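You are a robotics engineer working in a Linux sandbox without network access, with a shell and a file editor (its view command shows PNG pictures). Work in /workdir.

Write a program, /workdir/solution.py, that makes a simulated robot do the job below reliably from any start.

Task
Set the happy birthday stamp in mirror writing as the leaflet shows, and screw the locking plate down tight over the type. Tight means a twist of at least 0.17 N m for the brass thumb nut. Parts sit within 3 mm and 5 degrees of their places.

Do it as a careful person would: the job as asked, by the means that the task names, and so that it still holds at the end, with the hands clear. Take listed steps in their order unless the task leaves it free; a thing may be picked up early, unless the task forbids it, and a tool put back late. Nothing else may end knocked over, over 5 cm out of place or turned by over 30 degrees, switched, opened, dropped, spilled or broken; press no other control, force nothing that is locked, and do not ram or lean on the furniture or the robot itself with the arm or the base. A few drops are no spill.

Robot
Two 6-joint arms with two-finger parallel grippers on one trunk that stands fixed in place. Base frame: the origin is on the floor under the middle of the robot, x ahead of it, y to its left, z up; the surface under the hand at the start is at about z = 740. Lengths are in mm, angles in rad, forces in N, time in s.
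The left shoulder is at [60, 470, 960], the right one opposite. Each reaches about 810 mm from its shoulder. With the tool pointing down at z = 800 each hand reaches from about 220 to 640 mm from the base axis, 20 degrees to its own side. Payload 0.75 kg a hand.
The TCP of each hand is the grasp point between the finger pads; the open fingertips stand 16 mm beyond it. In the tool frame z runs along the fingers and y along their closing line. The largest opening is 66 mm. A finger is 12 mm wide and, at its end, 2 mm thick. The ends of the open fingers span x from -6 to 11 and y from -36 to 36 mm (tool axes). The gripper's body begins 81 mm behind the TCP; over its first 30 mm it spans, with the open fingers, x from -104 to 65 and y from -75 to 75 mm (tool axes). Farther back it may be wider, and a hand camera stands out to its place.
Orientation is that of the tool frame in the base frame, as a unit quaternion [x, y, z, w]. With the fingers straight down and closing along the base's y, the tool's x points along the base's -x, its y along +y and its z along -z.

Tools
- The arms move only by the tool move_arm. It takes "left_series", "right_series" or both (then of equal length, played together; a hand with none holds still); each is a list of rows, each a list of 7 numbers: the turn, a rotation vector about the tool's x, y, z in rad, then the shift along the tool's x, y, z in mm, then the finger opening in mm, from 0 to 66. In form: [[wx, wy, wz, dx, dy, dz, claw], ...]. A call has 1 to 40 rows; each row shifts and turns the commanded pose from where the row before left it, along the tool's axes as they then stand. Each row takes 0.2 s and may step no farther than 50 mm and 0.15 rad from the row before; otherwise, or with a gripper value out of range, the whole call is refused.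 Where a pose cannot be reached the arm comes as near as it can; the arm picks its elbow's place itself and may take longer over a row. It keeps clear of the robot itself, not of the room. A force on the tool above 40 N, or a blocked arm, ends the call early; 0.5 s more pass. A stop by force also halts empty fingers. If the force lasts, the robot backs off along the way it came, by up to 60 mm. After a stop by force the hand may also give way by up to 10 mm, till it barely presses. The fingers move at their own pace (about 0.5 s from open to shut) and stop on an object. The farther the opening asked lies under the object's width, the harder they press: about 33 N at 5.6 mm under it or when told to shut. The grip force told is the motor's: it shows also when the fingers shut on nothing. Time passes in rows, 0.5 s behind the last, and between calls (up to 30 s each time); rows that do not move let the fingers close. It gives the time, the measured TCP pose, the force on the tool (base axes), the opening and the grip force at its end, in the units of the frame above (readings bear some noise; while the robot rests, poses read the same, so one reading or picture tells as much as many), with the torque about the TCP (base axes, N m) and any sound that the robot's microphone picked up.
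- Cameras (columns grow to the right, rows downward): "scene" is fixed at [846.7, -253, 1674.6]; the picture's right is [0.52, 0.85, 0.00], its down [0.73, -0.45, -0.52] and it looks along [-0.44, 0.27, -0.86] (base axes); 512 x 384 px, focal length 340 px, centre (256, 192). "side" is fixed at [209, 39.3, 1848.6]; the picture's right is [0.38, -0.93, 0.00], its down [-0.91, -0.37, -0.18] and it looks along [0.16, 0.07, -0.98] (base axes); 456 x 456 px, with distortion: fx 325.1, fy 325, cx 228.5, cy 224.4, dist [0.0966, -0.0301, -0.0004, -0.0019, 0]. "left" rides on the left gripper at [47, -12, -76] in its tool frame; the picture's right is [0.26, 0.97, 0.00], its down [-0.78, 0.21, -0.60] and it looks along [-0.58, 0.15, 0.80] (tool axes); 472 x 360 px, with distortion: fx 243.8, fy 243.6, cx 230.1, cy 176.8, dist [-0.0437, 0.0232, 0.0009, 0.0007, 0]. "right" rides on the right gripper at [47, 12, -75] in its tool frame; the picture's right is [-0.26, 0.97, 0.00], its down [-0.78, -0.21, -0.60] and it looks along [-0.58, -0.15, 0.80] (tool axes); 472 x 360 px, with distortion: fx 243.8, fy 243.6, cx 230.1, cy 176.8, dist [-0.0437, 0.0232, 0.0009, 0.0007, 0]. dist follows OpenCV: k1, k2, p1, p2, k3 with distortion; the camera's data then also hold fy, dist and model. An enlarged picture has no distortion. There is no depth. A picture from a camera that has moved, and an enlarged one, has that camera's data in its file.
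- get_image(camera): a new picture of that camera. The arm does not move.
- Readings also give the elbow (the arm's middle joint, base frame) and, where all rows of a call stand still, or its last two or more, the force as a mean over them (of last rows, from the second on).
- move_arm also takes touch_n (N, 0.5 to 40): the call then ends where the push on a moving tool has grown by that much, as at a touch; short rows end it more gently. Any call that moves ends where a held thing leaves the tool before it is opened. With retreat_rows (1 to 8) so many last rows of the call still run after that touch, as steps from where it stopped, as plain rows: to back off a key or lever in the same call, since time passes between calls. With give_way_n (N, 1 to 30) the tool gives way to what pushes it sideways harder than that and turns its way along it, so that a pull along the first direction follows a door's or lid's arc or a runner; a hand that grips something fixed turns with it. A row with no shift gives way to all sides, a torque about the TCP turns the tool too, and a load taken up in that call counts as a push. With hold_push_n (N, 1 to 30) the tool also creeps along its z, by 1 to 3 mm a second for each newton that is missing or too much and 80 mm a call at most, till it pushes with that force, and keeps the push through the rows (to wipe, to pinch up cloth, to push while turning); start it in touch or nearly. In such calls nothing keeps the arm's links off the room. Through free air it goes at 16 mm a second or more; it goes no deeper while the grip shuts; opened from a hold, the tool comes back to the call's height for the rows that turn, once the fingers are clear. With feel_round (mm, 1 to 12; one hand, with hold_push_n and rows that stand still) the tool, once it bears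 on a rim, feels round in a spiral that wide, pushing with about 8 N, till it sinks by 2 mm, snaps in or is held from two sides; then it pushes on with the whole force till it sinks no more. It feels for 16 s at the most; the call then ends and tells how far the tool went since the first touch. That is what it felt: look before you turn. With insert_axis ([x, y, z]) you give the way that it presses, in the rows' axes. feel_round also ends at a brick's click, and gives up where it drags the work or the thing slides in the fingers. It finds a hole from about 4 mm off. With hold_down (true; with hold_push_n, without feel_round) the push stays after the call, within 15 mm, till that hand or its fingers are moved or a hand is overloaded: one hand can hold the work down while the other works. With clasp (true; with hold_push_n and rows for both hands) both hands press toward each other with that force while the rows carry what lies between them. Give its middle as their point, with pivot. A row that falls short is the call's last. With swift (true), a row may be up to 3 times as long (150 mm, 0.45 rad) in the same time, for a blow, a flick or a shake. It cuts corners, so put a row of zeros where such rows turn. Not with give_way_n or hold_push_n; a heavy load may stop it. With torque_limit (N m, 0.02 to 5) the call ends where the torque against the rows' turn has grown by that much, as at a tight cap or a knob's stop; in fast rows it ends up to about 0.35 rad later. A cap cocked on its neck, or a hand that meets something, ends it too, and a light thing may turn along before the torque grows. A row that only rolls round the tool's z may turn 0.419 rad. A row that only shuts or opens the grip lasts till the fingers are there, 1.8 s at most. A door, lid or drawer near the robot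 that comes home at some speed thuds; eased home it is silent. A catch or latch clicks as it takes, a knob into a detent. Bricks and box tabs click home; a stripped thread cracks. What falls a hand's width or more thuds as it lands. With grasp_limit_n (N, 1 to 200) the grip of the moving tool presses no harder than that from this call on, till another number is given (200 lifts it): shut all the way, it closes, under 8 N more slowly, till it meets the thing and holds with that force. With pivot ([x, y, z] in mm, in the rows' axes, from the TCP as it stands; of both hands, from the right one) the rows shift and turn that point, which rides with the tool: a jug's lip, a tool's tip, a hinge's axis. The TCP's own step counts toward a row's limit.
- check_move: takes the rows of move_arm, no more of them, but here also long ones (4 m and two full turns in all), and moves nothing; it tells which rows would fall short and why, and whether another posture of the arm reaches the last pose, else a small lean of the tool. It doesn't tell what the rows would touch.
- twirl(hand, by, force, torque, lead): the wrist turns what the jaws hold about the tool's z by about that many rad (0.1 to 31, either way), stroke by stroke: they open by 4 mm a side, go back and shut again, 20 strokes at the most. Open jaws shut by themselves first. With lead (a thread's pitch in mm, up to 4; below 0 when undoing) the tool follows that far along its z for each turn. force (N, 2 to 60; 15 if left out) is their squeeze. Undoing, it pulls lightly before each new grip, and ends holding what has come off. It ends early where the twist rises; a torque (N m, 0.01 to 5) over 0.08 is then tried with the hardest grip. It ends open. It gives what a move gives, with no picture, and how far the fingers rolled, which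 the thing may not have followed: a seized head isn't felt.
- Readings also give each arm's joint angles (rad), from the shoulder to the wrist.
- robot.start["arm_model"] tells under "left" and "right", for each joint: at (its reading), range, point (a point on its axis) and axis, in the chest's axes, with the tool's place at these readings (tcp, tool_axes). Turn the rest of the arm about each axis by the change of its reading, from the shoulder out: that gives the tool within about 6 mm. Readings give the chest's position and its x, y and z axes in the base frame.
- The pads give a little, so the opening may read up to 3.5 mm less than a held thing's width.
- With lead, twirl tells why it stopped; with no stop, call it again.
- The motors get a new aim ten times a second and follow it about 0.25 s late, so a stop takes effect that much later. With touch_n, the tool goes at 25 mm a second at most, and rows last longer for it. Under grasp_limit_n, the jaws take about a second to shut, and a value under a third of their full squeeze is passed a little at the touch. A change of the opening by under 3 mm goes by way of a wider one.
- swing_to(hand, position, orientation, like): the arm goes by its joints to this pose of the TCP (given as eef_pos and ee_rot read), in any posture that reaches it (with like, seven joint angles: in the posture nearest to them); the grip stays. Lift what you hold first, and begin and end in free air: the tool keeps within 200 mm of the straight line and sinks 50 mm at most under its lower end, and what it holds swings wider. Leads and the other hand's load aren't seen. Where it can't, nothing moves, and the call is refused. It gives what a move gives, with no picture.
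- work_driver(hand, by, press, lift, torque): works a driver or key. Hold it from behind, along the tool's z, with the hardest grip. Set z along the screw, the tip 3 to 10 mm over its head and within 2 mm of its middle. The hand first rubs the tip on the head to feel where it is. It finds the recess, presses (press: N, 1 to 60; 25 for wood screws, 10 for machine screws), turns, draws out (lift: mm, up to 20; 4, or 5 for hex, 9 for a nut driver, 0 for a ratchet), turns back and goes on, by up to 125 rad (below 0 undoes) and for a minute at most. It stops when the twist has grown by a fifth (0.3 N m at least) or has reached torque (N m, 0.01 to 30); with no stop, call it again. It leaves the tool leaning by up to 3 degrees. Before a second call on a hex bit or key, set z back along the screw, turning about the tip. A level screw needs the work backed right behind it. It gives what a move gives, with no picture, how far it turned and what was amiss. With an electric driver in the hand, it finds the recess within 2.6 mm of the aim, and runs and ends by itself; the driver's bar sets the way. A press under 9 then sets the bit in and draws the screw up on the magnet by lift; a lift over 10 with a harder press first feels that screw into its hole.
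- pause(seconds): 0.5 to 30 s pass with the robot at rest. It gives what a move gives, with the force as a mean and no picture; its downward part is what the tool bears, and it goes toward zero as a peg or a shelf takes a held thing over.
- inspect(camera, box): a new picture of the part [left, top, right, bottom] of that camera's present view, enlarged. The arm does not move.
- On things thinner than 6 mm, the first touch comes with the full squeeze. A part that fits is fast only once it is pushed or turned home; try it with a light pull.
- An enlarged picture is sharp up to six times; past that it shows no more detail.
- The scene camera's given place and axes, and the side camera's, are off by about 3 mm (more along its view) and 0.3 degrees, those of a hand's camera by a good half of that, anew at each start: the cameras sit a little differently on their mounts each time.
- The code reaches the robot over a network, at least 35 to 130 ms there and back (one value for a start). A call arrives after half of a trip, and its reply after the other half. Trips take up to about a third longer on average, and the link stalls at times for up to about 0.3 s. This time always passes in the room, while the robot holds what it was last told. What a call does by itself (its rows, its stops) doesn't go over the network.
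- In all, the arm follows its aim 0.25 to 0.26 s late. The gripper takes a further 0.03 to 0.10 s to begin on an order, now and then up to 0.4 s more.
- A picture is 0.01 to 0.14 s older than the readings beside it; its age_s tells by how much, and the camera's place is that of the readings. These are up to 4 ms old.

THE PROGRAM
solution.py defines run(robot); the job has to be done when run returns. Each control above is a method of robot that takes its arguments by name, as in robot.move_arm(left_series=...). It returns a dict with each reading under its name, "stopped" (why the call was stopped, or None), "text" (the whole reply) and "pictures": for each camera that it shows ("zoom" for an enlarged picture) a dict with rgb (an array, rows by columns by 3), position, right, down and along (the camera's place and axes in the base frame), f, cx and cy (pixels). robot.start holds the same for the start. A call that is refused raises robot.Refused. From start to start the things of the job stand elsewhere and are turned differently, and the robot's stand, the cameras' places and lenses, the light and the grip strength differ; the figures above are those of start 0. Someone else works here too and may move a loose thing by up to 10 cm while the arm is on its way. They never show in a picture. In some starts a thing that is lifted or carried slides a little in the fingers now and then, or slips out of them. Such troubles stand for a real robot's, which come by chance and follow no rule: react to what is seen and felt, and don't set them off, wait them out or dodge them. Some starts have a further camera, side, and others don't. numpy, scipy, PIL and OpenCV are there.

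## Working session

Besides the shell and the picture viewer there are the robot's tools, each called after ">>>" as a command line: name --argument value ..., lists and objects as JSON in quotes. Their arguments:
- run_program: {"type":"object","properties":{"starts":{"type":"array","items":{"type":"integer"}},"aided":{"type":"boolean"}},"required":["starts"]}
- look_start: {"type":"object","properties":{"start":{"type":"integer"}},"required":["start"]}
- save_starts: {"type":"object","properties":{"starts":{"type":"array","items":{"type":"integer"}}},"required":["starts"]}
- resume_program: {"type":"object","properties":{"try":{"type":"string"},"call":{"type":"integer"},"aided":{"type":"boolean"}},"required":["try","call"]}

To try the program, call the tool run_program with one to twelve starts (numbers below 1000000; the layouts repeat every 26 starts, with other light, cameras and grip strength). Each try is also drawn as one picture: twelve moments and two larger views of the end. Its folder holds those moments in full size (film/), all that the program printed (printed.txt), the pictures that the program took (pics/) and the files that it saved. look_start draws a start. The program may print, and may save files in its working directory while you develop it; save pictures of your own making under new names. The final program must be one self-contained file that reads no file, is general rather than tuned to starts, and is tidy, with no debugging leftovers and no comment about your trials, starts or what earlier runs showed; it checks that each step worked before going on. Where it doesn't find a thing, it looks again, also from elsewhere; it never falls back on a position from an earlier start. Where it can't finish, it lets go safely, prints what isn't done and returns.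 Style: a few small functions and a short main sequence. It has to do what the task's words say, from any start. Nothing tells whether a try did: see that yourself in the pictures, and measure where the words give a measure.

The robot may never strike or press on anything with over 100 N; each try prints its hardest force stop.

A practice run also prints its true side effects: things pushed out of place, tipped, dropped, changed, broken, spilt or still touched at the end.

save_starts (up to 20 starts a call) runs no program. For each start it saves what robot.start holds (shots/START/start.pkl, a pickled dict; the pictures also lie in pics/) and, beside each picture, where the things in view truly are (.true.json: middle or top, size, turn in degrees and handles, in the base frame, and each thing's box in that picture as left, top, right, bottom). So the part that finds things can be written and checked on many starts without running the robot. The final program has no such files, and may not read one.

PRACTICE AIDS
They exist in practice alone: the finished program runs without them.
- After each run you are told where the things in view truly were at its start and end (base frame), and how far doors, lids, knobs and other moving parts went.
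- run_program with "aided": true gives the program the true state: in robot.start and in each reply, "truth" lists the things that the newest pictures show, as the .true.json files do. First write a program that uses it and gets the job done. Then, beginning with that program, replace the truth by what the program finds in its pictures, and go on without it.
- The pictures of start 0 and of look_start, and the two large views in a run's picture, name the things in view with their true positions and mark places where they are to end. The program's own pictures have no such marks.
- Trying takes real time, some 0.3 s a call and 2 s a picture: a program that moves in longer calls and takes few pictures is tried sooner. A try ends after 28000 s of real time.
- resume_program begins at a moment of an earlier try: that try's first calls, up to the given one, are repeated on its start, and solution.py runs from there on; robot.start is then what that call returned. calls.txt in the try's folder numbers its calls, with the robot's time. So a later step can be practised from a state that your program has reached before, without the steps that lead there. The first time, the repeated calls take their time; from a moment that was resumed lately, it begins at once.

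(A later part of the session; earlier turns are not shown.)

```bash
cd /workdir; cat src/b_vision.py src/c_things.py src/f_find.py
```

```text
# ---------------------------------------------------------------- pictures and wire models

TONES = np.array([[0.33, 0.34, 0.33], [1, -1, 0], [0.35, 0.35, -0.7]], "f4")
FINGER = [[(x, y, z) for x, z, inner, outer in part for y in (inner, outer)] for part in (
    [(-4.5, 16.5, 0, 3), (8.3, 15, 0, 3), (26, -47, 6, 21), (-14, -60, 5, 21)],
    [(22, -45, 7, 21), (30, -52, 8, 23), (34, -60, 9, 23), (30, -68, 9, 23), (-14, -68, 8, 23), (-14, -50, 7, 21)])]


def camera_pose(picture):
    axes = np.array([picture[k] for k in ("right", "down", "along")], float).T
    left, _, right = np.linalg.svd(axes)
    return frame(left @ right, picture["position"])


def zoom_box(picture, pose, point, zoom):
    """The part of a camera's picture that shows a point enlarged."""
    size, local = np.array(picture["rgb"].shape[1::-1]), apply(inv(pose), point)
    half = size / np.clip(zoom, 1, 6) / 2
    middle = np.clip([picture["cx"], picture["cy"]] + picture["f"] * local[:2] / local[2], half, size - half)
    return [round(v) for v in np.r_[middle - half, middle + half]]


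def sample(image, pixels, how=cv2.INTER_LINEAR):
    shape = pixels.shape[:-1]
    grid = pixels.reshape(shape[0], -1, 2).astype("f4")
    return cv2.remap(image, grid, None, how).reshape(shape + image.shape[2:])


class View:
    """An undistorted picture, its camera's pose, its gradients and where nothing blocks the sight."""

    def __init__(self, picture, pose):
        self.rgb, self.pose, self.focal = picture["rgb"], pose, picture["f"]
        self.centre = np.array([picture["cx"], picture["cy"]])
        self.size = np.array(self.rgb.shape[1::-1])
        tone = self.rgb.astype("f4") @ TONES.T
        level = cv2.GaussianBlur(tone[..., 0], (0, 0), 3)[..., None] + 12
        self.gx, self.gy = (cv2.Scharr(tone, -1, *d, scale=1 / 32) / level for d in ((1, 0), (0, 1)))
        self.open = np.pad(np.ones(self.size[::-1] - 6, "u1"), 3)
        self.fields, self.blocks = {}, []

    def pixels(self, local):
        return self.centre + self.focal * local[..., :2] / np.maximum(local[..., 2:], 1)

    def project(self, points):
        return self.pixels(apply(inv(self.pose), points))

    def on_level(self, pixel, height):
        ray = self.pose[:3, :3] @ np.r_[(pixel - self.centre) / self.focal, 1]
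        return self.pose[:3, 3] + ray * (height - self.pose[2, 3]) / ray[2]

    def clear(self, pixels):
        return sample(self.open, pixels[:, None], cv2.INTER_NEAREST)[:, 0] > 0

    def hide(self, points, hidden=True):
        cv2.fillConvexPoly(self.open, cv2.convexHull(self.project(points).astype("i4")), int(not hidden))

    def cover(self, shape, pose, margin):
        """Masks a thing."""
        for box in shape.boxes:
            self.hide(apply(pose, corners_of(box + [[-margin], [margin]])))
        self.fields = {}

    def from_above(self, middle, half, scale):
        """The picture redrawn square to the table, round a point, at `scale` pixels a millimetre."""
        size, pose = int(2 * half * scale), frame(np.diag([1.0, -1, -1]), self.pose[:3, 3])
        local = apply(inv(pose), middle)
        focal, centre = scale * local[2], size / 2 - scale * local[:2]
        rays = np.dstack([*np.meshgrid(np.arange(size) - centre[0], np.arange(size) - centre[1]), np.full((size, size), focal)])
        pixels = self.pixels(rays @ pose[:3, :3] @ self.pose[:3, :3])
        view = View({"rgb": sample(self.rgb, pixels), "f": focal, "cx": centre[0], "cy": centre[1]}, pose)
        view.open &= sample(self.open, pixels, cv2.INTER_NEAREST)
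        return view

    def spots(self, scale):
        """Pixels with sharp edges of several directions round them; `scale` is in pixels a millimetre."""
        xx, xy, yy = (self.gx ** 2).sum(2), (self.gx * self.gy).sum(2), (self.gy ** 2).sum(2)
        sharp = np.maximum((xx + yy) ** 0.5 - cv2.GaussianBlur((xx + yy) ** 0.5, (0, 0), 2.5), 0)
        weight = self.open * sharp ** 2 / (sharp ** 2 + 0.012 ** 2) / (xx + yy + 1e-9)
        xx, xy, yy = (cv2.GaussianBlur(weight * t, (0, 0), 6.5 * scale) for t in (xx, xy, yy))
        corner = (xx + yy) / 2 - np.hypot((xx - yy) / 2, xy)
        peaks = np.argwhere((corner == cv2.dilate(corner, np.ones((2 * int(8 * scale) + 1,) * 2))) & (corner > 0.045))
        return peaks[np.argsort(-corner[tuple(peaks.T)]), ::-1]

    def field(self, blur, border):
        """How near each pixel is to an edge of each of twelve directions."""
        if (blur, border) not in self.fields:
            a, b = (self.gx ** 2 - self.gy ** 2).sum(2), 2 * (self.gx * self.gy).sum(2)
            strength, angle = np.hypot(a, b) ** 0.5, np.arctan2(b, a) / 2
            grid = np.dstack(np.meshgrid(*map(np.arange, self.size)))
            step = np.dstack([np.cos(angle), np.sin(angle)])
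            ridge = (strength >= sample(strength, grid + step)) & (strength >= sample(strength, grid - step))
            edge = ridge * self.open * strength ** 2 / (strength ** 2 + 0.02 ** 2)
            block = np.ones((2 * int(blur / 1.5) + 1,) * 2)
            layers = [edge * np.maximum(np.cos(2 * angle - k * np.pi / 6), 0) ** 3 for k in range(12)]
            layers = np.array([cv2.GaussianBlur(cv2.dilate(e.astype("f4"), block), (0, 0), blur / 2) for e in layers])
            self.fields[blur, border] = np.pad(layers - layers.mean(0), ((0,), (border,), (border,)))
        return self.fields[blur, border]


class Shape:
    """Points on a thing's edges, and the boxes that hide them. Signed edges are brighter on their left."""

    def __init__(self, lines, boxes, step, signed=()):
        points, ways, flags = [], [], []
        for i, (a, b) in enumerate(np.array([*lines, *signed], float)):
            n = max(1, round(norm((b - a) / step)))
            points += list(a + np.outer((np.arange(n) + 0.5) / n, b - a))
            ways += [(b - a) / norm(b - a)] * n
            flags += [i >= len(lines)] * n
        self.points, self.ways, self.signed = np.array(points), np.array(ways), np.array(flags)
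        self.boxes = np.array(boxes, float) + [[0.12], [-0.12]]
        self.corners = np.concatenate([corners_of(box) for box in boxes])
        self.middle = (self.corners.min(0) + self.corners.max(0)) / 2

    def seen(self, view, pose):
        """The visible points: index, pixel, direction in the picture, place before the camera."""
        relative = inv(view.pose) @ pose
        hidden = np.zeros(len(self.points), bool)
        for place, boxes in [(pose, self.boxes), *view.blocks]:
            points = apply(inv(place) @ pose, self.points)
            cuts = (boxes[:, :, None] - points) / (apply(inv(place), view.pose[:3, 3]) - points + 1e-6)
            hidden |= (cuts.max(1).min(-1) > np.maximum(cuts.min(1).max(-1), 0)).any(0)
        local = apply(relative, self.points)
        pixels = view.pixels(local)
        along = view.pixels(local + 0.1 * self.ways @ relative[:3, :3].T) - pixels
        length = norm(along, axis=1)
        k = np.flatnonzero(~hidden & (local[:, 2] > 20) & (length * local[:, 2] > 0.025 * view.focal))
        return k, pixels[k], along[k] / length[k, None], local[k]


def corners_of(box):
    return np.array(list(itertools.product(*zip(*box))), float)


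def box_lines(box):
    corners = corners_of(box)
    return [(corners[i], corners[i | bit]) for i in range(8) for bit in (1, 2, 4) if not i & bit]


def loop(corners):
    return list(zip(corners, [*corners[1:], corners[0]]))


def rectangle(x0, x1, y0, y1, z):
    return loop([(x0, y0, z), (x1, y0, z), (x1, y1, z), (x0, y1, z)])


def circle(radius, z, x=0, n=16):
    return [(x + radius * np.cos(a), radius * np.sin(a), z) for a in np.arange(n) * 2 * np.pi / n]


def nearest_edges(view, pixels, along, reach, signed):
    """For each model point: the normal, the distance along it to a fitting edge, and that edge's quality."""
    normal, steps = along[:, ::-1] * [-1, 1], np.arange(-reach - 1, reach + 1.01, 0.5)
    grid = (pixels[:, None, None] + normal[:, None, None] * steps[:, None, None]
            + along[:, None, None] * np.array([[-2.0], [0], [2]]))
    gx, gy = (sum(np.moveaxis(sample(g, grid), 2, 0)) / 3 for g in (view.gx, view.gy))
    nx, ny = normal[:, 0, None, None], normal[:, 1, None, None]
    across = gx * nx + gy * ny
    strength = norm(across, axis=2) * ~(signed[:, None] & (across[..., 0] > 0))
    middle = strength[:, 1:-1]
    quality = np.maximum(middle - 2 * norm(gx * ny - gy * nx, axis=2)[:, 1:-1], 0)
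    quality = quality / (quality + 0.02) * (middle >= strength[:, :-2]) * (middle > strength[:, 2:])
    quality *= sample(view.open, grid[:, 1:-1, 1], cv2.INTER_NEAREST)
    i, j = np.arange(len(pixels)), np.argmax(quality * np.exp(-0.5 * (steps[1:-1] / (0.6 * reach)) ** 2), 1)
    a, b, c = strength[i, j], strength[i, j + 1], strength[i, j + 2]
    return normal, steps[j + 1] + np.clip(0.25 * (a - c) / np.minimum(a - 2 * b + c, -1e-6), -0.5, 0.5), quality[i, j]


def measure(shape, view, pose, reach):
    k, pixels, along, local = shape.seen(view, pose)
    clear = view.clear(pixels) if len(k) else []
    if not any(clear):
        return np.zeros((0, 6)), np.zeros(0), np.zeros(0), k[:0]
    k, local = k[clear], local[clear]
    normal, gap, quality = nearest_edges(view, pixels[clear], along[clear], reach, shape.signed[k])
    slope = np.c_[normal, -(normal * local[:, :2]).sum(1) / local[:, 2]] * view.focal / local[:, 2:]
    slope = slope @ view.pose[:3, :3].T @ pose[:3, :3]
    return np.c_[slope, np.cross(shape.points[k], slope)], gap, quality, k


def fit(shape, view, pose, spread=(20, 20, 20, 0.2, 0.2, 0.2), reaches=(6, 4, 3, 2, 2), axes=np.eye(3)):
    """Draws the model onto the picture's edges, free by `spread` along and about `axes`. Gives the fit (0 to 1) and pose."""
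    root = np.kron(np.eye(2), axes.T @ pose[:3, :3]) / np.array(spread)[:, None]
    first, prior = pose, root.T @ root
    for reach in reaches:
        slopes, gaps, quality, _ = measure(shape, view, pose, reach)
        pull, step = prior @ untwist(inv(first) @ pose), np.zeros(6)
        for _ in range(3):
            weighted = slopes.T * quality / (1 + ((gaps - slopes @ step) / (0.35 * reach)) ** 2) * 2 / reach ** 2
            step = np.linalg.solve(weighted @ slopes + prior, weighted @ gaps - pull)
        pose = pose @ twist(step)
    hits = quality * np.exp(-0.5 * ((gaps - slopes @ step) / (0.4 * reaches[-1])) ** 2)
    return hits.sum() / max(len(hits), len(shape.points) / 8), pose


def support(shape, view, pose):
    """The share of a model's edges that the picture shows, with most weight on the side where it shows fewest."""
    k, pixels, along, _ = shape.seen(view, pose)
    if len(k) < 20:
        return 0
    normal, gaps, quality = nearest_edges(view, pixels, along, 2, shape.signed[k])
    outward = normal * np.sign((normal * (pixels - view.project(apply(pose, shape.middle)))).sum(1))[:, None]
    sides = np.maximum(outward @ np.array(circle(1, 0, n=12))[:, :2].T, 0) ** 2
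    shares = quality * np.exp(-0.5 * (gaps / 0.8) ** 2) @ sides / (np.where(view.clear(pixels), 1, 0.6) @ sides + 0.01 * len(k))
    return (shares.min() + np.median(shares)) / 2 * (sides.mean(0).min() > 0.03)


def evidence(shape, view, pose):
    """How much the picture speaks for a pose: edges that it shows count for it, missing ones against."""
    _, gaps, quality, _ = measure(shape, view, pose, 2)
    return (quality * np.exp(-0.5 * (gaps / 0.9) ** 2) - 0.3).sum()


def layers(along):
    return np.round(np.arctan2(along[:, 1], along[:, 0]) * 12 / np.pi + 6).astype(int) % 12


def glide(shape, view, poses, length, width, step, keep):
    """Shifts the model at each pose within its plane, lengthwise and sideways, and gives the best distinct poses."""
    grid = np.mgrid[-length:length + 0.1:step, -width:width + 0.1:step].reshape(2, -1).T
    field, found, kept = view.field(3, 1), [], []
    for pose in poses:
        k, _, along, local = shape.seen(view, pose)
        pixels = view.pixels(local.astype("f4") + (grid @ pose[:3, :2].T @ view.pose[:3, :3]).astype("f4")[:, None])
        column, row = np.moveaxis(np.clip(pixels + 1.5, 0, view.size + 1).astype(int), -1, 0)
        scores = field[layers(along), row, column].sum(1)
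        found += [(scores[i], pose @ shift(*grid[i], 0)) for i in np.argsort(-scores)[:40]]
    for _, pose in sorted(found, key=lambda f: -f[0]):
        if len(kept) < keep and all(norm(pose[:3, 3] - other[:3, 3]) > 2.2 * step for other in kept):
            kept.append(pose)
    return kept


def search(shape, view, poses, reach, blur, keep):
    """Slides the model at each pose over the picture, by up to `reach` pixels, and gives the best poses."""
    stride = max(1, int(blur / 1.4))
    reach = stride * int(np.ceil(reach / stride))
    field = view.field(blur, 2 * reach + 1)
    windows = np.lib.stride_tricks.sliding_window_view(field, (2 * reach + 1,) * 2, (1, 2))[..., ::stride, ::stride]
    found = []
    for pose in poses:
        k, pixels, along, local = shape.seen(view, pose)
        near = ((pixels > -reach) & (pixels < view.size + reach - 1)).all(1)
        if near.sum() < 10:
            continue
        column, row = np.round(pixels[near]).astype(int).T + reach + 1
        scores = windows[layers(along[near]), row, column].sum(0) / len(k)
        middle = local[near].mean(0)
        slide = np.array(np.unravel_index(scores.argmax(), scores.shape))[::-1] * stride - reach
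        found.append((scores.max(), shift(*view.pose[:3, :2] @ slide * middle[2] / view.focal) @ pose))
    return [pose for _, pose in sorted(found, key=lambda f: -f[0])[:keep]]


def best(results):
    return max(results, key=lambda result: result[0], default=(0, None))


# ---------------------------------------------------------------- the things

TABLE, BOARD = 740, 749
FLOOR, RIM, PLATE_SEAT, NUT_SEAT, STUD_TOP = 12, 17, 19, 23, 38        # heights in the holder
LEAST, FIRM = 0.26, 0.31        # N m as the wrist reads them, friction included: tight if held for long, or if held at all
LEAFLET_STEPS = [["leaf", "flower", "H", "A", "P"], ["P", "Y", "flower", "leaf"], ["B", "I", "R", "T"], ["H", "D", "A", "Y"]]
POCKETS = [((n - 1) * 8.4 - i * 16.8, y) for n, y in ((9, 16.8), (8, -16.8)) for i in range(n)]
STUDS = (112, -112)
STROKES = {
    "P": [[(4, -5), (4, 5), (-1.5, 5), (-3.5, 3.7), (-3.5, 0.7), (-1.5, -0.5), (4, -0.5)]],
    "Y": [[(-4, 5), (0, -0.2), (4, 5)], [(0, -0.2), (0, -5)]],
    "B": [[(-1.5, 0.3), (-4, -1.3), (-4, -3.4), (-2, -5), (4, -5), (4, 5), (-1.5, 5), (-3.2, 3.6), (-3.2, 1.5), (-1.5, 0.3),
           (4, 0.3)]],
    "I": [[(-2.6, 5), (2.6, 5)], [(0, 5), (0, -5)], [(-2.6, -5), (2.6, -5)]],
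    "H": [[(-4, -5), (-4, 5)], [(4, -5), (4, 5)], [(-4, 0), (4, 0)]],
    "A": [[(-4.1, -5), (0, 5), (4.1, -5)], [(-2.7, -2), (2.7, -2)]],
    "R": [[(4, -5), (4, 5), (-1.5, 5), (-3.5, 3.7), (-3.5, 0.8), (-1.5, -0.4), (4, -0.4)], [(-0.3, -0.5), (-4, -5)]],
    "T": [[(-4, 5), (4, 5)], [(0, 5), (0, -5)]],
    "D": [[(4, -5), (4, 5), (-0.5, 5), (-4, 2.3), (-4, -2.3), (-0.5, -5), (4, -5)]],
    "leaf": [[(x * (1 - y * y / 25), y) for y in range(-5, 6)] for x in (-2.6, -1.2, 1.2, 2.6)],
    "flower": [[(x, y)] + [(x + u, y + v) for u, v, _ in circle(1, 0)] for x, y, _ in circle(3.5, 0, n=12)[1::2] + [(0, 0, 0)]]}
INKS = {"flower": (0.5, -1, 0.4), "leaf": (-1, 0.7, -0.1)}        # how their colours stand out, in log RGB
SYMMETRIC = ("H", "I", "leaf", "flower")

TYPE_BOXES = np.array([[(-6.9, -10.85, 0), (6.9, 10.85, 5.9)], [(-6.9, -7.4, 5.9), (6.9, 7.4, 29.6)],
                       [(-6.1, -6.6, 29.6), (6.1, 6.6, 31.6)]])
TYPE_LINES = box_lines(TYPE_BOXES[1]) + rectangle(-6.1, 6.1, -6.6, 6.6, 31.6)
TYPE = Shape(box_lines(TYPE_BOXES[0]) + TYPE_LINES, TYPE_BOXES, 1.5)
NUT = Shape([line for z in (0, 10) for line in loop(circle(12.6, z, n=40)) + loop(circle(4.1, z, n=14))],
            [[(-x, -y, 0), (x, y, 10)] for x, y, _ in circle(12.6, 0, n=24)[1:6]], 3)
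PLATE_TOP = (rectangle(-126, 126, -29, 29, 4) + rectangle(-76, 76, -29, 29, 4)[1::2]
             + [((-76, y, 4), (76, y, 4)) for y in (-24.9, -8.7, 8.7, 24.9)])
PLATE_BOXES = np.array([[(-126, -29, 0), (-76.2, 29, 4)], [(76.2, -29, 0), (126, 29, 4)], [(-126, -8.7, 0), (126, 8.7, 4)],
                        [(-126, 24.9, 0), (126, 29, 4)], [(-126, -29, 0), (126, -24.9, 4)]])
PLATE = Shape(PLATE_TOP + rectangle(-126, 126, -29, 29, 0) + [line for x in STUDS for line in loop(circle(3.9, 4, x, 8))],
              PLATE_BOXES, (5, 3, 3))
WORK_BOARD = Shape(rectangle(-160, 160, -340, 340, 0), [[(-160, -340, -9), (160, 340, 0)]], 8)
LEAFLET = Shape(rectangle(0, 297, -210, 210, 0) + rectangle(197, 229, 73, 194, 0) + rectangle(27, 60, -195, -73, 0)
                + rectangle(104, 140, 83, 200, 0), [[(0, -210, -3), (297, 210, 0)]], 6)


def stamp_with(parts):
    """The holder with the parts that are in it. The few edges across its length are marked more densely."""
    lines = rectangle(-127, 127, -34.6, 34.6, RIM)[1:]
    boxes = [[(-127, -34.6, 0), (127, 34.6, RIM)]] + [[(x - 3, -3, RIM), (x + 3, 3, STUD_TOP)] for x in STUDS]
    stripe, free = rectangle(-99.2, 99.2, -34, -29.8, RIM + 0.5), set(POCKETS)
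    for part in parts:
        place = part.pose[:3, 3]
        boxes += list(part.shape.boxes + place)
        free = {pocket for pocket in free if norm(place[:2] - pocket) > 1}
        lines += [line + place for line in (PLATE_TOP if part.shape is PLATE else TYPE_LINES)]
    signed = [(b, a) for y in (16.8, -16.8) for a, b in rectangle(-127, 127, y - 11.6, y + 11.6, RIM)[::2]]
    signed += [(b, a) for x, y in sorted(free) for a, b in rectangle(x - 7.65, x + 7.65, y - 11.6, y + 11.6, RIM)[1::2]]
    return Shape(lines, boxes, (7, 3, 6), signed + stripe + stripe[1::2] * 4)


HOLDER = stamp_with([])


# ---------------------------------------------------------------- finding and reading the small parts

def turns(tilts, span, step):
    return [rot(Z * yaw) @ rot(rad(tilt)) for tilt in tilts for yaw in rad(np.arange(0, span, step))]


ATTITUDES = [  # the likeliest first: shape, orientations, how firmly these are known
    (TYPE, turns([0 * X], 180, 10), 0.02), (NUT, [np.eye(3)], 0.02), (TYPE, turns([90 * Y, 98 * X], 360, 10), 0.02),
    (NUT, turns([25 * X, 45 * X, 65 * X, 85 * X], 360, 20), 0.2),
    (TYPE, turns([k * axis for k in (25, 50, 72, 112) for axis in (X, Y)], 360, 12) + turns([180 * X], 180, 10), 0.2)]


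def sharpened(image):
    return cv2.GaussianBlur(image, (0, 0), 1) - 0.8 * cv2.GaussianBlur(image, (0, 0), 7)


def glyph_image(name):
    image = np.zeros((201, 201), "u1")
    cv2.polylines(image, [np.round(np.array(line) * 15 + 100).astype("i4") for line in STROKES[name]], False, 255, 23)
    return sharpened(cv2.resize(image, (67, 67), interpolation=cv2.INTER_AREA).astype("f4"))[4:-4, 4:-4]


GLYPHS = {name: glyph_image(name) for name in STROKES}


def read_glyph(view, pose, names=STROKES):
    """How surely a type's face is read (0 to 1), its name, and its pose turned so that the glyph is upright."""
    steps, sight = np.arange(-34, 35) / 5.06, apply(inv(pose), view.pose[:3, 3]) - 33 * Z
    pixels = view.project(apply(pose, np.dstack([*np.meshgrid(steps, steps), np.full((69, 69), 32.5)])))
    if sight[2] < 0.35 * norm(sight) or view.clear(pixels.reshape(-1, 2)).mean() < 0.9:
        return 0, None, pose
    face, found = np.log(sample(view.rgb, pixels) + np.float32(10)), []
    for name in names:
        ink = sharpened(face @ np.float32(INKS.get(name, (-0.3, -0.3, -0.3))))
        found += [(cv2.matchTemplate(np.rot90(ink, k).copy(), GLYPHS[name], cv2.TM_CCOEFF_NORMED).max(), name, k)
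                  for k in range(2 if name in SYMMETRIC else 4)]
    score, name, k = max(found)
    return score, name, pose @ spin(Z * k * np.pi / 2)


def identify(view, pixel, ground, reach, attitudes=ATTITUDES):
    """The type or nut that lies within `reach` mm of a pixel: fit, shape and pose."""
    found = []
    for shape, orientations, firm in attitudes:
        poses = []
        for turn in orientations:
            height = ground - ((shape.corners - shape.middle) @ turn[2]).min()
            poses.append(frame(turn, view.on_level(pixel, height)) @ shift(*-shape.middle))
        scale = view.focal / apply(inv(view.pose), view.on_level(pixel, ground))[2]
        for pose in search(shape, view, poses, 8 * round(reach * scale / 8), max(3, round(scale * 1.2)), 3):
            pose = fit(shape, view, pose, (8, 8, 6, firm, firm, 0.2))[1]
            found.append((support(shape, view, pose) - firm / 5, shape, pose))
        if best(found)[0] > 0.52:
            break
    return max(found, key=lambda f: f[0], default=(0, None, None))
```

```bash
cd /workdir; cat src/e_calib.py src/h_plan.py; cat ed.py lg.sh sh.py ck.py; ls runs | tail -20
```

```text
# ---------------------------------------------------------------- the large things, and calibration on the holder

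def fixed_views(robot, point, width):
    """Enlarged pictures of the fixed cameras, about `width` mm wide at the point."""
    views = []
    for name in sorted(set(robot.start["pictures"]) & {"scene", "side"}):
        picture = robot.start["pictures"][name]
        pose = camera_pose(picture)
        zoom = picture["rgb"].shape[0] * norm(pose[:3, 3] - point) / picture["f"] / width
        views.append(View(robot.inspect(camera=name, box=zoom_box(picture, pose, point, zoom))["pictures"]["zoom"], pose))
    return views


def anywhere(shape, view, middle, yaws, reach, base=np.eye(4)):
    """A large thing up to `reach` mm from `middle`, at one of the yaws: fit and pose."""
    poses = [shift(*middle) @ spin(Z * yaw) @ base for yaw in rad(yaws)]
    half = reach + np.ptp(shape.corners, axis=0).max() / 2
    above = view.from_above(apply(poses[0], shape.middle), half, 230 / half)
    poses = search(shape, above, poses, int(reach * 230 / half), 2.6, 6)
    if shape.signed.any():
        poses = [p @ spin(Z * turn) @ shift(8.4 * k, 0, 0) for p in poses for turn in (0, np.pi) for k in range(-2, 3)]
        poses = search(shape, above, poses, 3, 1.5, 10)
    return best(fit(shape, view, pose, (6, 6, 1.5, 0.01, 0.01, 0.05), (4, 3, 2)) for pose in poses)


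def level(pose, height):
    return shift(*pose[:2, 3], height) @ spin(Z * heading(pose))


def holder_near(view, guess, rough):
    """The holder where it is expected; `rough` if the arm is not calibrated yet."""
    sight = guess[:3, 3] - view.pose[:3, 3]
    poses = [shift(*sight * k) @ guess @ spin(Z * yaw) for k in ((-0.06, -0.03, 0, 0.03, 0.06) if rough else (0,))
             for yaw in rad(np.arange(-10, 10.1, 1.25) if rough else (-1.5, 0, 1.5))]
    found = best(fit(HOLDER, view, p) for p in search(HOLDER, view, poses, 60 if rough else 16, 3, 6 if rough else 2))
    if found[1] is None or not rough:
        return found
    return best([found] + [fit(HOLDER, view, found[1] @ shift(x, 0, 0)) for x in (-16.8, 16.8)])


def adjust(arms, sightings, guess):
    """Joint offsets, camera mounts and the holder's place that explain all sightings of the holder."""
    spread = np.r_[np.tile([0.05] * 6 + [1.5] * 3 + [0.004] * 3, 2), 7, 7, 0.015]

    def unpack(x):
        x = x * spread
        for arm, part in zip(arms, x[:24].reshape(2, 12)):
            arm.offset, arm.mount = part[:6], arm.nominal_mount @ twist(part[6:])
            arm.pose = arm.chain(arm.joints + arm.offset)[0]
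        return guess @ shift(*x[24:26], 0) @ spin(Z * x[26])

    def misfit(x):
        back = inv(unpack(x))
        return np.concatenate([x, *(untwist(back @ arm.chain(joints + arm.offset)[0] @ arm.mount @ seen)
                                    / [0.8, 0.8, 1.2, 0.015, 0.006, 0.005] for arm, joints, seen in sightings)])

    result = least_squares(misfit, np.zeros(27), loss="soft_l1", f_scale=2, ftol=1e-4)
    STATE["resid"] = result.fun[27:].reshape(-1, 6)
    return unpack(result.x)


def calibrate(arms, guess):
    """Looks at the holder from several sides with each hand. Gives the holder's pose."""
    holder, sightings = guess, []
    for arm in arms:
        count = 0
        for yaw, distance in ((0, 230), (0.3, 180), (1.5, 170), (2.9, 190), (-0.6, 150), (-1.7, 170), (-2.8, 190), (0.8, 240)):
            middle = apply(holder, Z * RIM)
            pose = arm.vantage(middle, distance, heading(holder) % np.pi - np.pi / 2 + yaw * arm.side)
            if pose is None or count == 6:
                continue
            arm.follow([arm.solve(pose)])
            view = arm.look(middle, distance / 160)
            score, seen = holder_near(view, holder, count < 2)
            note("cal", view, [(HOLDER, seen)], score)
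            if score > 0.35:
                sightings.append((arm, arm.joints, inv(view.pose) @ seen))
                holder, count = adjust(arms, sightings, guess), count + 1
        arm.follow([arm.solve(arm.home())])
        arm.parked = True
    return holder


# ---------------------------------------------------------------- grasps and plans

HOVER = 42
FINGER_POINTS = np.array([(x, side, side * k, 16 - up, 2 + 0.29 * min(up, 64)) for up in np.r_[0:30:2.5, 30:96:8]
                          for x in np.linspace(-4 - 0.16 * up, 7.5 + 0.27 * up, 4) for side in (1, -1) for k in (0, 0.5, 1)])
BODY_POINTS = np.array([(x, y, z) for x in np.linspace(-104, 65, 14) for y in np.linspace(-75, 75, 13) for z in (-77, -125)
                        if z > -100 or abs(y) == 75 or x in (-104, 65)])


def opening(width, play):
    return np.minimum(width + 2 * np.minimum(play, width + 1), 66)


def hand_points(widths, play):
    """Points on the hand, for each width, while the fingers open from it by `play` a side."""
    x, side, share, z, thick = FINGER_POINTS.T
    y = side * (widths[:, None] / 2 - 0.6) + share * ((opening(widths, play) - widths)[:, None] / 2 + 0.3 + thick)
    fingers = np.stack(np.broadcast_arrays(x, y, z), -1)
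    return np.concatenate([fingers, np.broadcast_to(BODY_POINTS, (len(widths), *BODY_POINTS.shape))], 1)


class Grasps:
    """Ways to hold a thing: the tool's pose on it, its width there, a cost, and a further cost for fitting it so."""

    def __init__(self, entries):
        point, closing, approach, depth, along, self.widths, self.costs, self.final = map(np.array, zip(*entries))
        self.poses = np.array([frame(np.c_[np.cross(c, a), c, a], p) @ shift(-x, 0, d - 16)
                               for p, c, a, d, x in zip(point, closing, approach, depth, along)])


def leaning(closing, degrees):
    return rot(closing * rad(degrees)) @ -Z


def tip_depth(reach, degrees):
    """How far the tips go past a point if their lower corner is to be `reach` below it."""
    return (reach - 5.75 * abs(np.sin(rad(degrees)))) / np.cos(rad(degrees))


GRASPS = {
    TYPE: Grasps([(23 * Z, c, leaning(c, a), depth, 2.2 + x, 14 + abs(c[1]), (8 - depth) / 4 + abs(x) / 10,
                   (a / 20) ** 2 + max(0, a - 5) / 2 if c[1] and abs(a) <= 40 and depth > 4 else np.inf)
                  for c in (X, -X, Y, -Y) for a in range(-130, 131, 10) for depth in (8, 5, 2)
                  for x in ((0, -2, 2) if c[1] and abs(a) <= 30 else (0,))]
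                 + [(16.6 * Z, c, rot(Z * rad(a)) @ X, depth, 2.2, 33.3, 4 - depth / 4, np.inf)
                    for c in (Z, -Z) for a in range(0, 360, 15) for depth in (5, 2)]),
    NUT: Grasps([(5 * Z, c, leaning(c, a), tip_depth(3.6, a), 0.0, 25.2, 0, (a / 4) ** 2 if abs(a) <= 20 else np.inf)
                 for c in np.array(circle(1, 0, n=24)) for a in (0, 10, -10, 20, -20, 30, -30, 42, -42, 55, -55)]),
    PLATE: Grasps([((x, 0, 2), c, leaning(c, a), tip_depth(4.5, a), 1.7, 58, 0, (x / 15) ** 2)
                   for c in (Y, -Y) for a in range(-50, 51, 5) for x in range(-30, 31, 10)]
                  + [((x, y, 2), roll @ c, roll @ leaning(c, a), tip_depth(4.5, a), 1.7, 5.3, 2, np.inf)
                     for y in (27, -27) for roll in (rot(-X * np.sign(y) * rad(r)) for r in (12, 18, 24))
                     for c in (Y, -Y) for a in range(-30, 31, 10) for x in (0, 30, -30, 55, -55)])}


def backed(tool):
    """The pose from which a tool comes in along its fingers."""
    return tool @ shift(0, 0, HOVER / tool[2, 2])


def strain(bench, relief, tools, widths, play):
    """For each arm, the cost of bringing the hand to each of the poses and opening it there: reach, lean and clearance."""
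    tilt, roll = np.arccos(np.clip(-tools[:, 2, 2], -1, 1)), np.arcsin(np.clip(tools[:, 2, 1], -1, 1))
    room = np.array([np.minimum(*(arm.solutions(shift(0, 0, up) @ tools)[1] for up in (0, HOVER))) for arm in bench.arms])
    costs = np.where((room > 2) & (tilt < 1.1) & (abs(roll) < 0.45), np.maximum(25 - room, 0) ** 2 / 150, np.inf)
    k = np.flatnonzero(np.isfinite(costs).any(0))
    points = hand_points(widths[k], play) @ tools[k, :3, :3].transpose(0, 2, 1) + tools[k, None, :3, 3]
    hit, close, near = (relief.depth(points, margin) for margin in range(3))
    costs[:, k] += 30 * np.clip(hit, 0, 4) + 2 * np.clip(close + 1, 0, 1.5) + 0.4 * np.clip(near + 2.5, 0, 2.5)
    return costs + (tilt / 0.5) ** 2 + (roll / 0.15) ** 2


def rate(bench, relief, shape, pose, play, slack=0):
    """The cost of each grasp, for each arm, on a thing at a pose, and the tool's poses; `slack` turns these by some degrees."""
    grasps = GRASPS[shape]
    tools = pose @ grasps.poses
    tips, turn = tools[:, :3, 3] + 12 * tools[:, :3, 2], spin(Z * rad(slack))
    tools = turn @ tools
    tools[:, :3, 3] += tips - apply(turn, tips)
    return strain(bench, relief, tools, grasps.widths, play) + grasps.costs + (slack / 8) ** 2, tools


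def standing(shape, turn, point):
    """A thing's pose with its middle over a point and its lowest corner at that point's height."""
    return frame(turn, point - Z * ((shape.corners - shape.middle) @ turn[2]).min()) @ shift(*-shape.middle)


def free_spots(bench, relief):
    """Free places on the board: the best for both arms, and for each of them."""
    grid = apply(bench.board, [(x, y, 0) for x in range(-130, 131, 10) for y in range(-310, 311, 10)])
    ring = np.array(circle(14, 0) + circle(26, 10))
    grid = grid[relief.depth(grid[:, None] + ring * [0.3, 0.3, 0], 3) < 1]
    crowd = 25 * (relief.depth(grid[:, None] + ring * [1, 1, 0] + 12 * Z, 3) > 0)
    spans = np.array([norm(grid[:, :2] - arm.shoulder[:2], axis=1) for arm in bench.arms])
    spots = []
    for cost in (spans.max(0), spans.max(0), *np.maximum(spans, 440)):
        taken = sum(1000 * (norm(grid - spot, axis=1) < 45) for spot in spots)
        spots.append(grid[np.argmin(cost + crowd + taken + spans.max(0) / 20)])
    return spots


def plan(bench, thing, goals):
    """The next move that brings a thing toward one of the goals, or upright if there is none.

    Gives cost, arm, the tool's pose for taking it, the grasp's number, where to put it, and whether that is a goal.
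    """
    relief, shape = bench.relief(thing), thing.shape
    lowest = min(thing.corners(), key=lambda corner: corner[2])
    drop = bench.ground(lowest) - lowest[2] if shape is not PLATE else 0
    drop *= abs(drop) < 12
    ways = [rate(bench, relief, shape, shift(0, 0, drop) @ thing.pose, 10, slack) for slack in (0, 12, -12, 24, -24)[:1 if shape is PLATE else 5]]
    here = np.min([costs for costs, _ in ways], 0)
    stops = [(goal, rate(bench, relief, shape, goal, 5.5)[0] + GRASPS[shape].final, 0) for goal in goals]

    def cheapest(costs, stops):
        return min(((costs + there).min() + rest, i) for i, (_, there, rest) in enumerate(stops)) if stops else (0, 0)

    def waypoints():
        if shape is PLATE:
            poses = [bench.battens @ shift(x, y, 0) @ spin(Z * yaw) for x, y, yaw in
                     itertools.product((-15, 0, 15), (-17, 0, 17), (-0.33, -0.22, -0.11, 0, 0.11, 0.22, 0.33))]
            yield [pose for pose in poses if relief.depth(apply(pose, PLATE.points), 2) < 2], 13
            return
        for turn, enough in [(np.eye(3), 16), (level_turn(thing.pose[:3, :3]), 60)][:1 + (shape is TYPE)]:
            yield [standing(shape, rot(Z * yaw) @ turn, spot) for spot in free_spots(bench, relief)
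                   for yaw in rad(np.arange(0, 360, 30 if shape is TYPE else 360))], enough

    for poses, enough in waypoints():
        if stops and cheapest(here, stops)[0] < enough:
            break
        ratings = [rate(bench, relief, shape, pose, 8)[0] for pose in poses]
        stops += [(pose, costs, 8 + cheapest(costs, stops)[0]) for pose, costs in zip(poses, ratings)]
    cost, i = cheapest(here, stops)
    arm, k = np.unravel_index(np.argmin(here + stops[i][1]), here.shape)
    tools = min(ways, key=lambda way: way[0][arm, k])[1]
    return cost, bench.arms[arm], shift(0, 0, -drop) @ tools[k], k, stops[i][0], i < len(goals)


def level_turn(turn):
    """The way of lying flat that is nearest to a type's orientation."""
    return max((rot(rad(tilt)) for tilt in (90 * Y, -90 * Y, 98 * X, -98 * X)), key=lambda flat: flat[2] @ turn[2])


def resting_place(bench, wanted):
    """Where to set the load down as it really sits in the fingers: the pose to bring it to, and the one it will settle in."""
    arm, load = bench.load
    relief, shape, hinge = bench.relief(), load.shape, load.pose[1, :3]
    places = [(0, wanted[:3, :3], apply(wanted, shape.middle) * [1, 1, 0] + BOARD * Z)]
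    turns = [(4, wanted[:3, :3])] + [(40, rot(rad(tilt))) for tilt in (90 * Y, -90 * Y, 98 * X, -98 * X) if shape is TYPE]
    places += [(cost, rot(Z * yaw) @ turn, spot) for spot in free_spots(bench, relief) for cost, turn in turns
               for yaw in rad(np.arange(0, 360, 30))]
    costs, poses, settled = zip(*[(cost + abs(lean) / 2, standing(shape, turn @ rot(hinge * rad(lean)), spot), standing(shape, turn, spot))
                                  for cost, turn, spot in places for lean in (0, 7, -7, 14, -14)])
    costs += strain(bench, relief, np.array(poses) @ inv(load.pose), np.full(len(poses), arm.gap + 1), 8)[bench.arms.index(arm)]
    say("  rest", np.argmin(costs), costs.min())
    return poses[np.argmin(costs)], settled[np.argmin(costs)]
def sub(p,a,b,n=1):
    p='/workdir/src/'+p; s=open(p).read(); assert a in s,(p,a); open(p,'w').write(s.replace(a,b) if n==0 else s.replace(a,b,n))
def cut(p,a,b,new):
    p='/workdir/src/'+p; s=open(p).read(); i=s.index(a); j=s.index(b,i) if b else len(s); open(p,'w').write(s[:i]+new+s[j:])
#!/bin/sh
# compact log: lg.sh 029_start0
grep -v "settle\|CHECK" runs/$1/log.txt | sed -E 's/ +/ /g; s/np.float32//; s/(\.[0-9])[0-9]+/\1/g; s/\[ /[/g' | awk '
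{ i=index($0,"] "); head=substr($0,1,i); rest=substr($0,i+2);
  if (rest ~ /^held/) { split(rest,a," "); pend=" held " a[2]; if (a[2]<0.5 || rest ~ /\[[^]]*[ \[]-?[2-9][0-9]*\.[0-9]/) pend=" " rest; if (ph!="") print ph; ph=head pend; next }
  if (rest ~ /^holder/) { split(rest,a," "); p=" h " a[2]; if (a[2]<0.4 || rest ~ /\[-?[3-9]\.|\[[^ ]* -?[3-9]\.|\[-?[1-9][0-9]\.|\[[^ ]* -?[1-9][0-9]\./) p=" " rest; if (ph=="") ph=head; ph=ph p; next }
  if (ph!="" && (rest ~ /^load/ || rest ~ /^nut/)) { print ph " " rest; ph=""; next }
  if (ph!="") { print ph; ph="" }
  print }' | cut -c1-170
import sys,glob; sys.path.insert(0,'/workdir')
from solution import *
from mont import mont
L=pickle.load(open('runs/'+sys.argv[1]+'/data.pkl','rb'))
ims=[]
for i in sys.argv[2:]:
    l=L[int(i)]; im=draw(full(l[1]),[(shp(n),p) for n,p in l[2]],1); cv2.putText(im,f'{i} {l[0]}',(4,16),0,.55,(0,0,255),2); ims.append(im)
mont(ims,'v/a.png',3 if len(ims)<7 else 4,1.3 if len(ims)<7 else 1)
from solution import *
import glob
class R:
    class Refused(Exception): pass
def load(run,n=-1):
    P=pickle.load(open(f'runs/{run}/points.pkl','rb')); k=sorted(P)[n] if n<0 else n
    return thaw(P[k],R(),k)
def log(run): return pickle.load(open(f'runs/{run}/data.pkl','rb'))
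019_start0
020_start0
021_start0
022_start0
023_start0
024_start0
025_start0
026_start0
027_start0
028_start0
029_start0
029_start1
029_start15
029_start19
030_start0
030_start1
030_start12
030_start15
030_start19
030_start7
```

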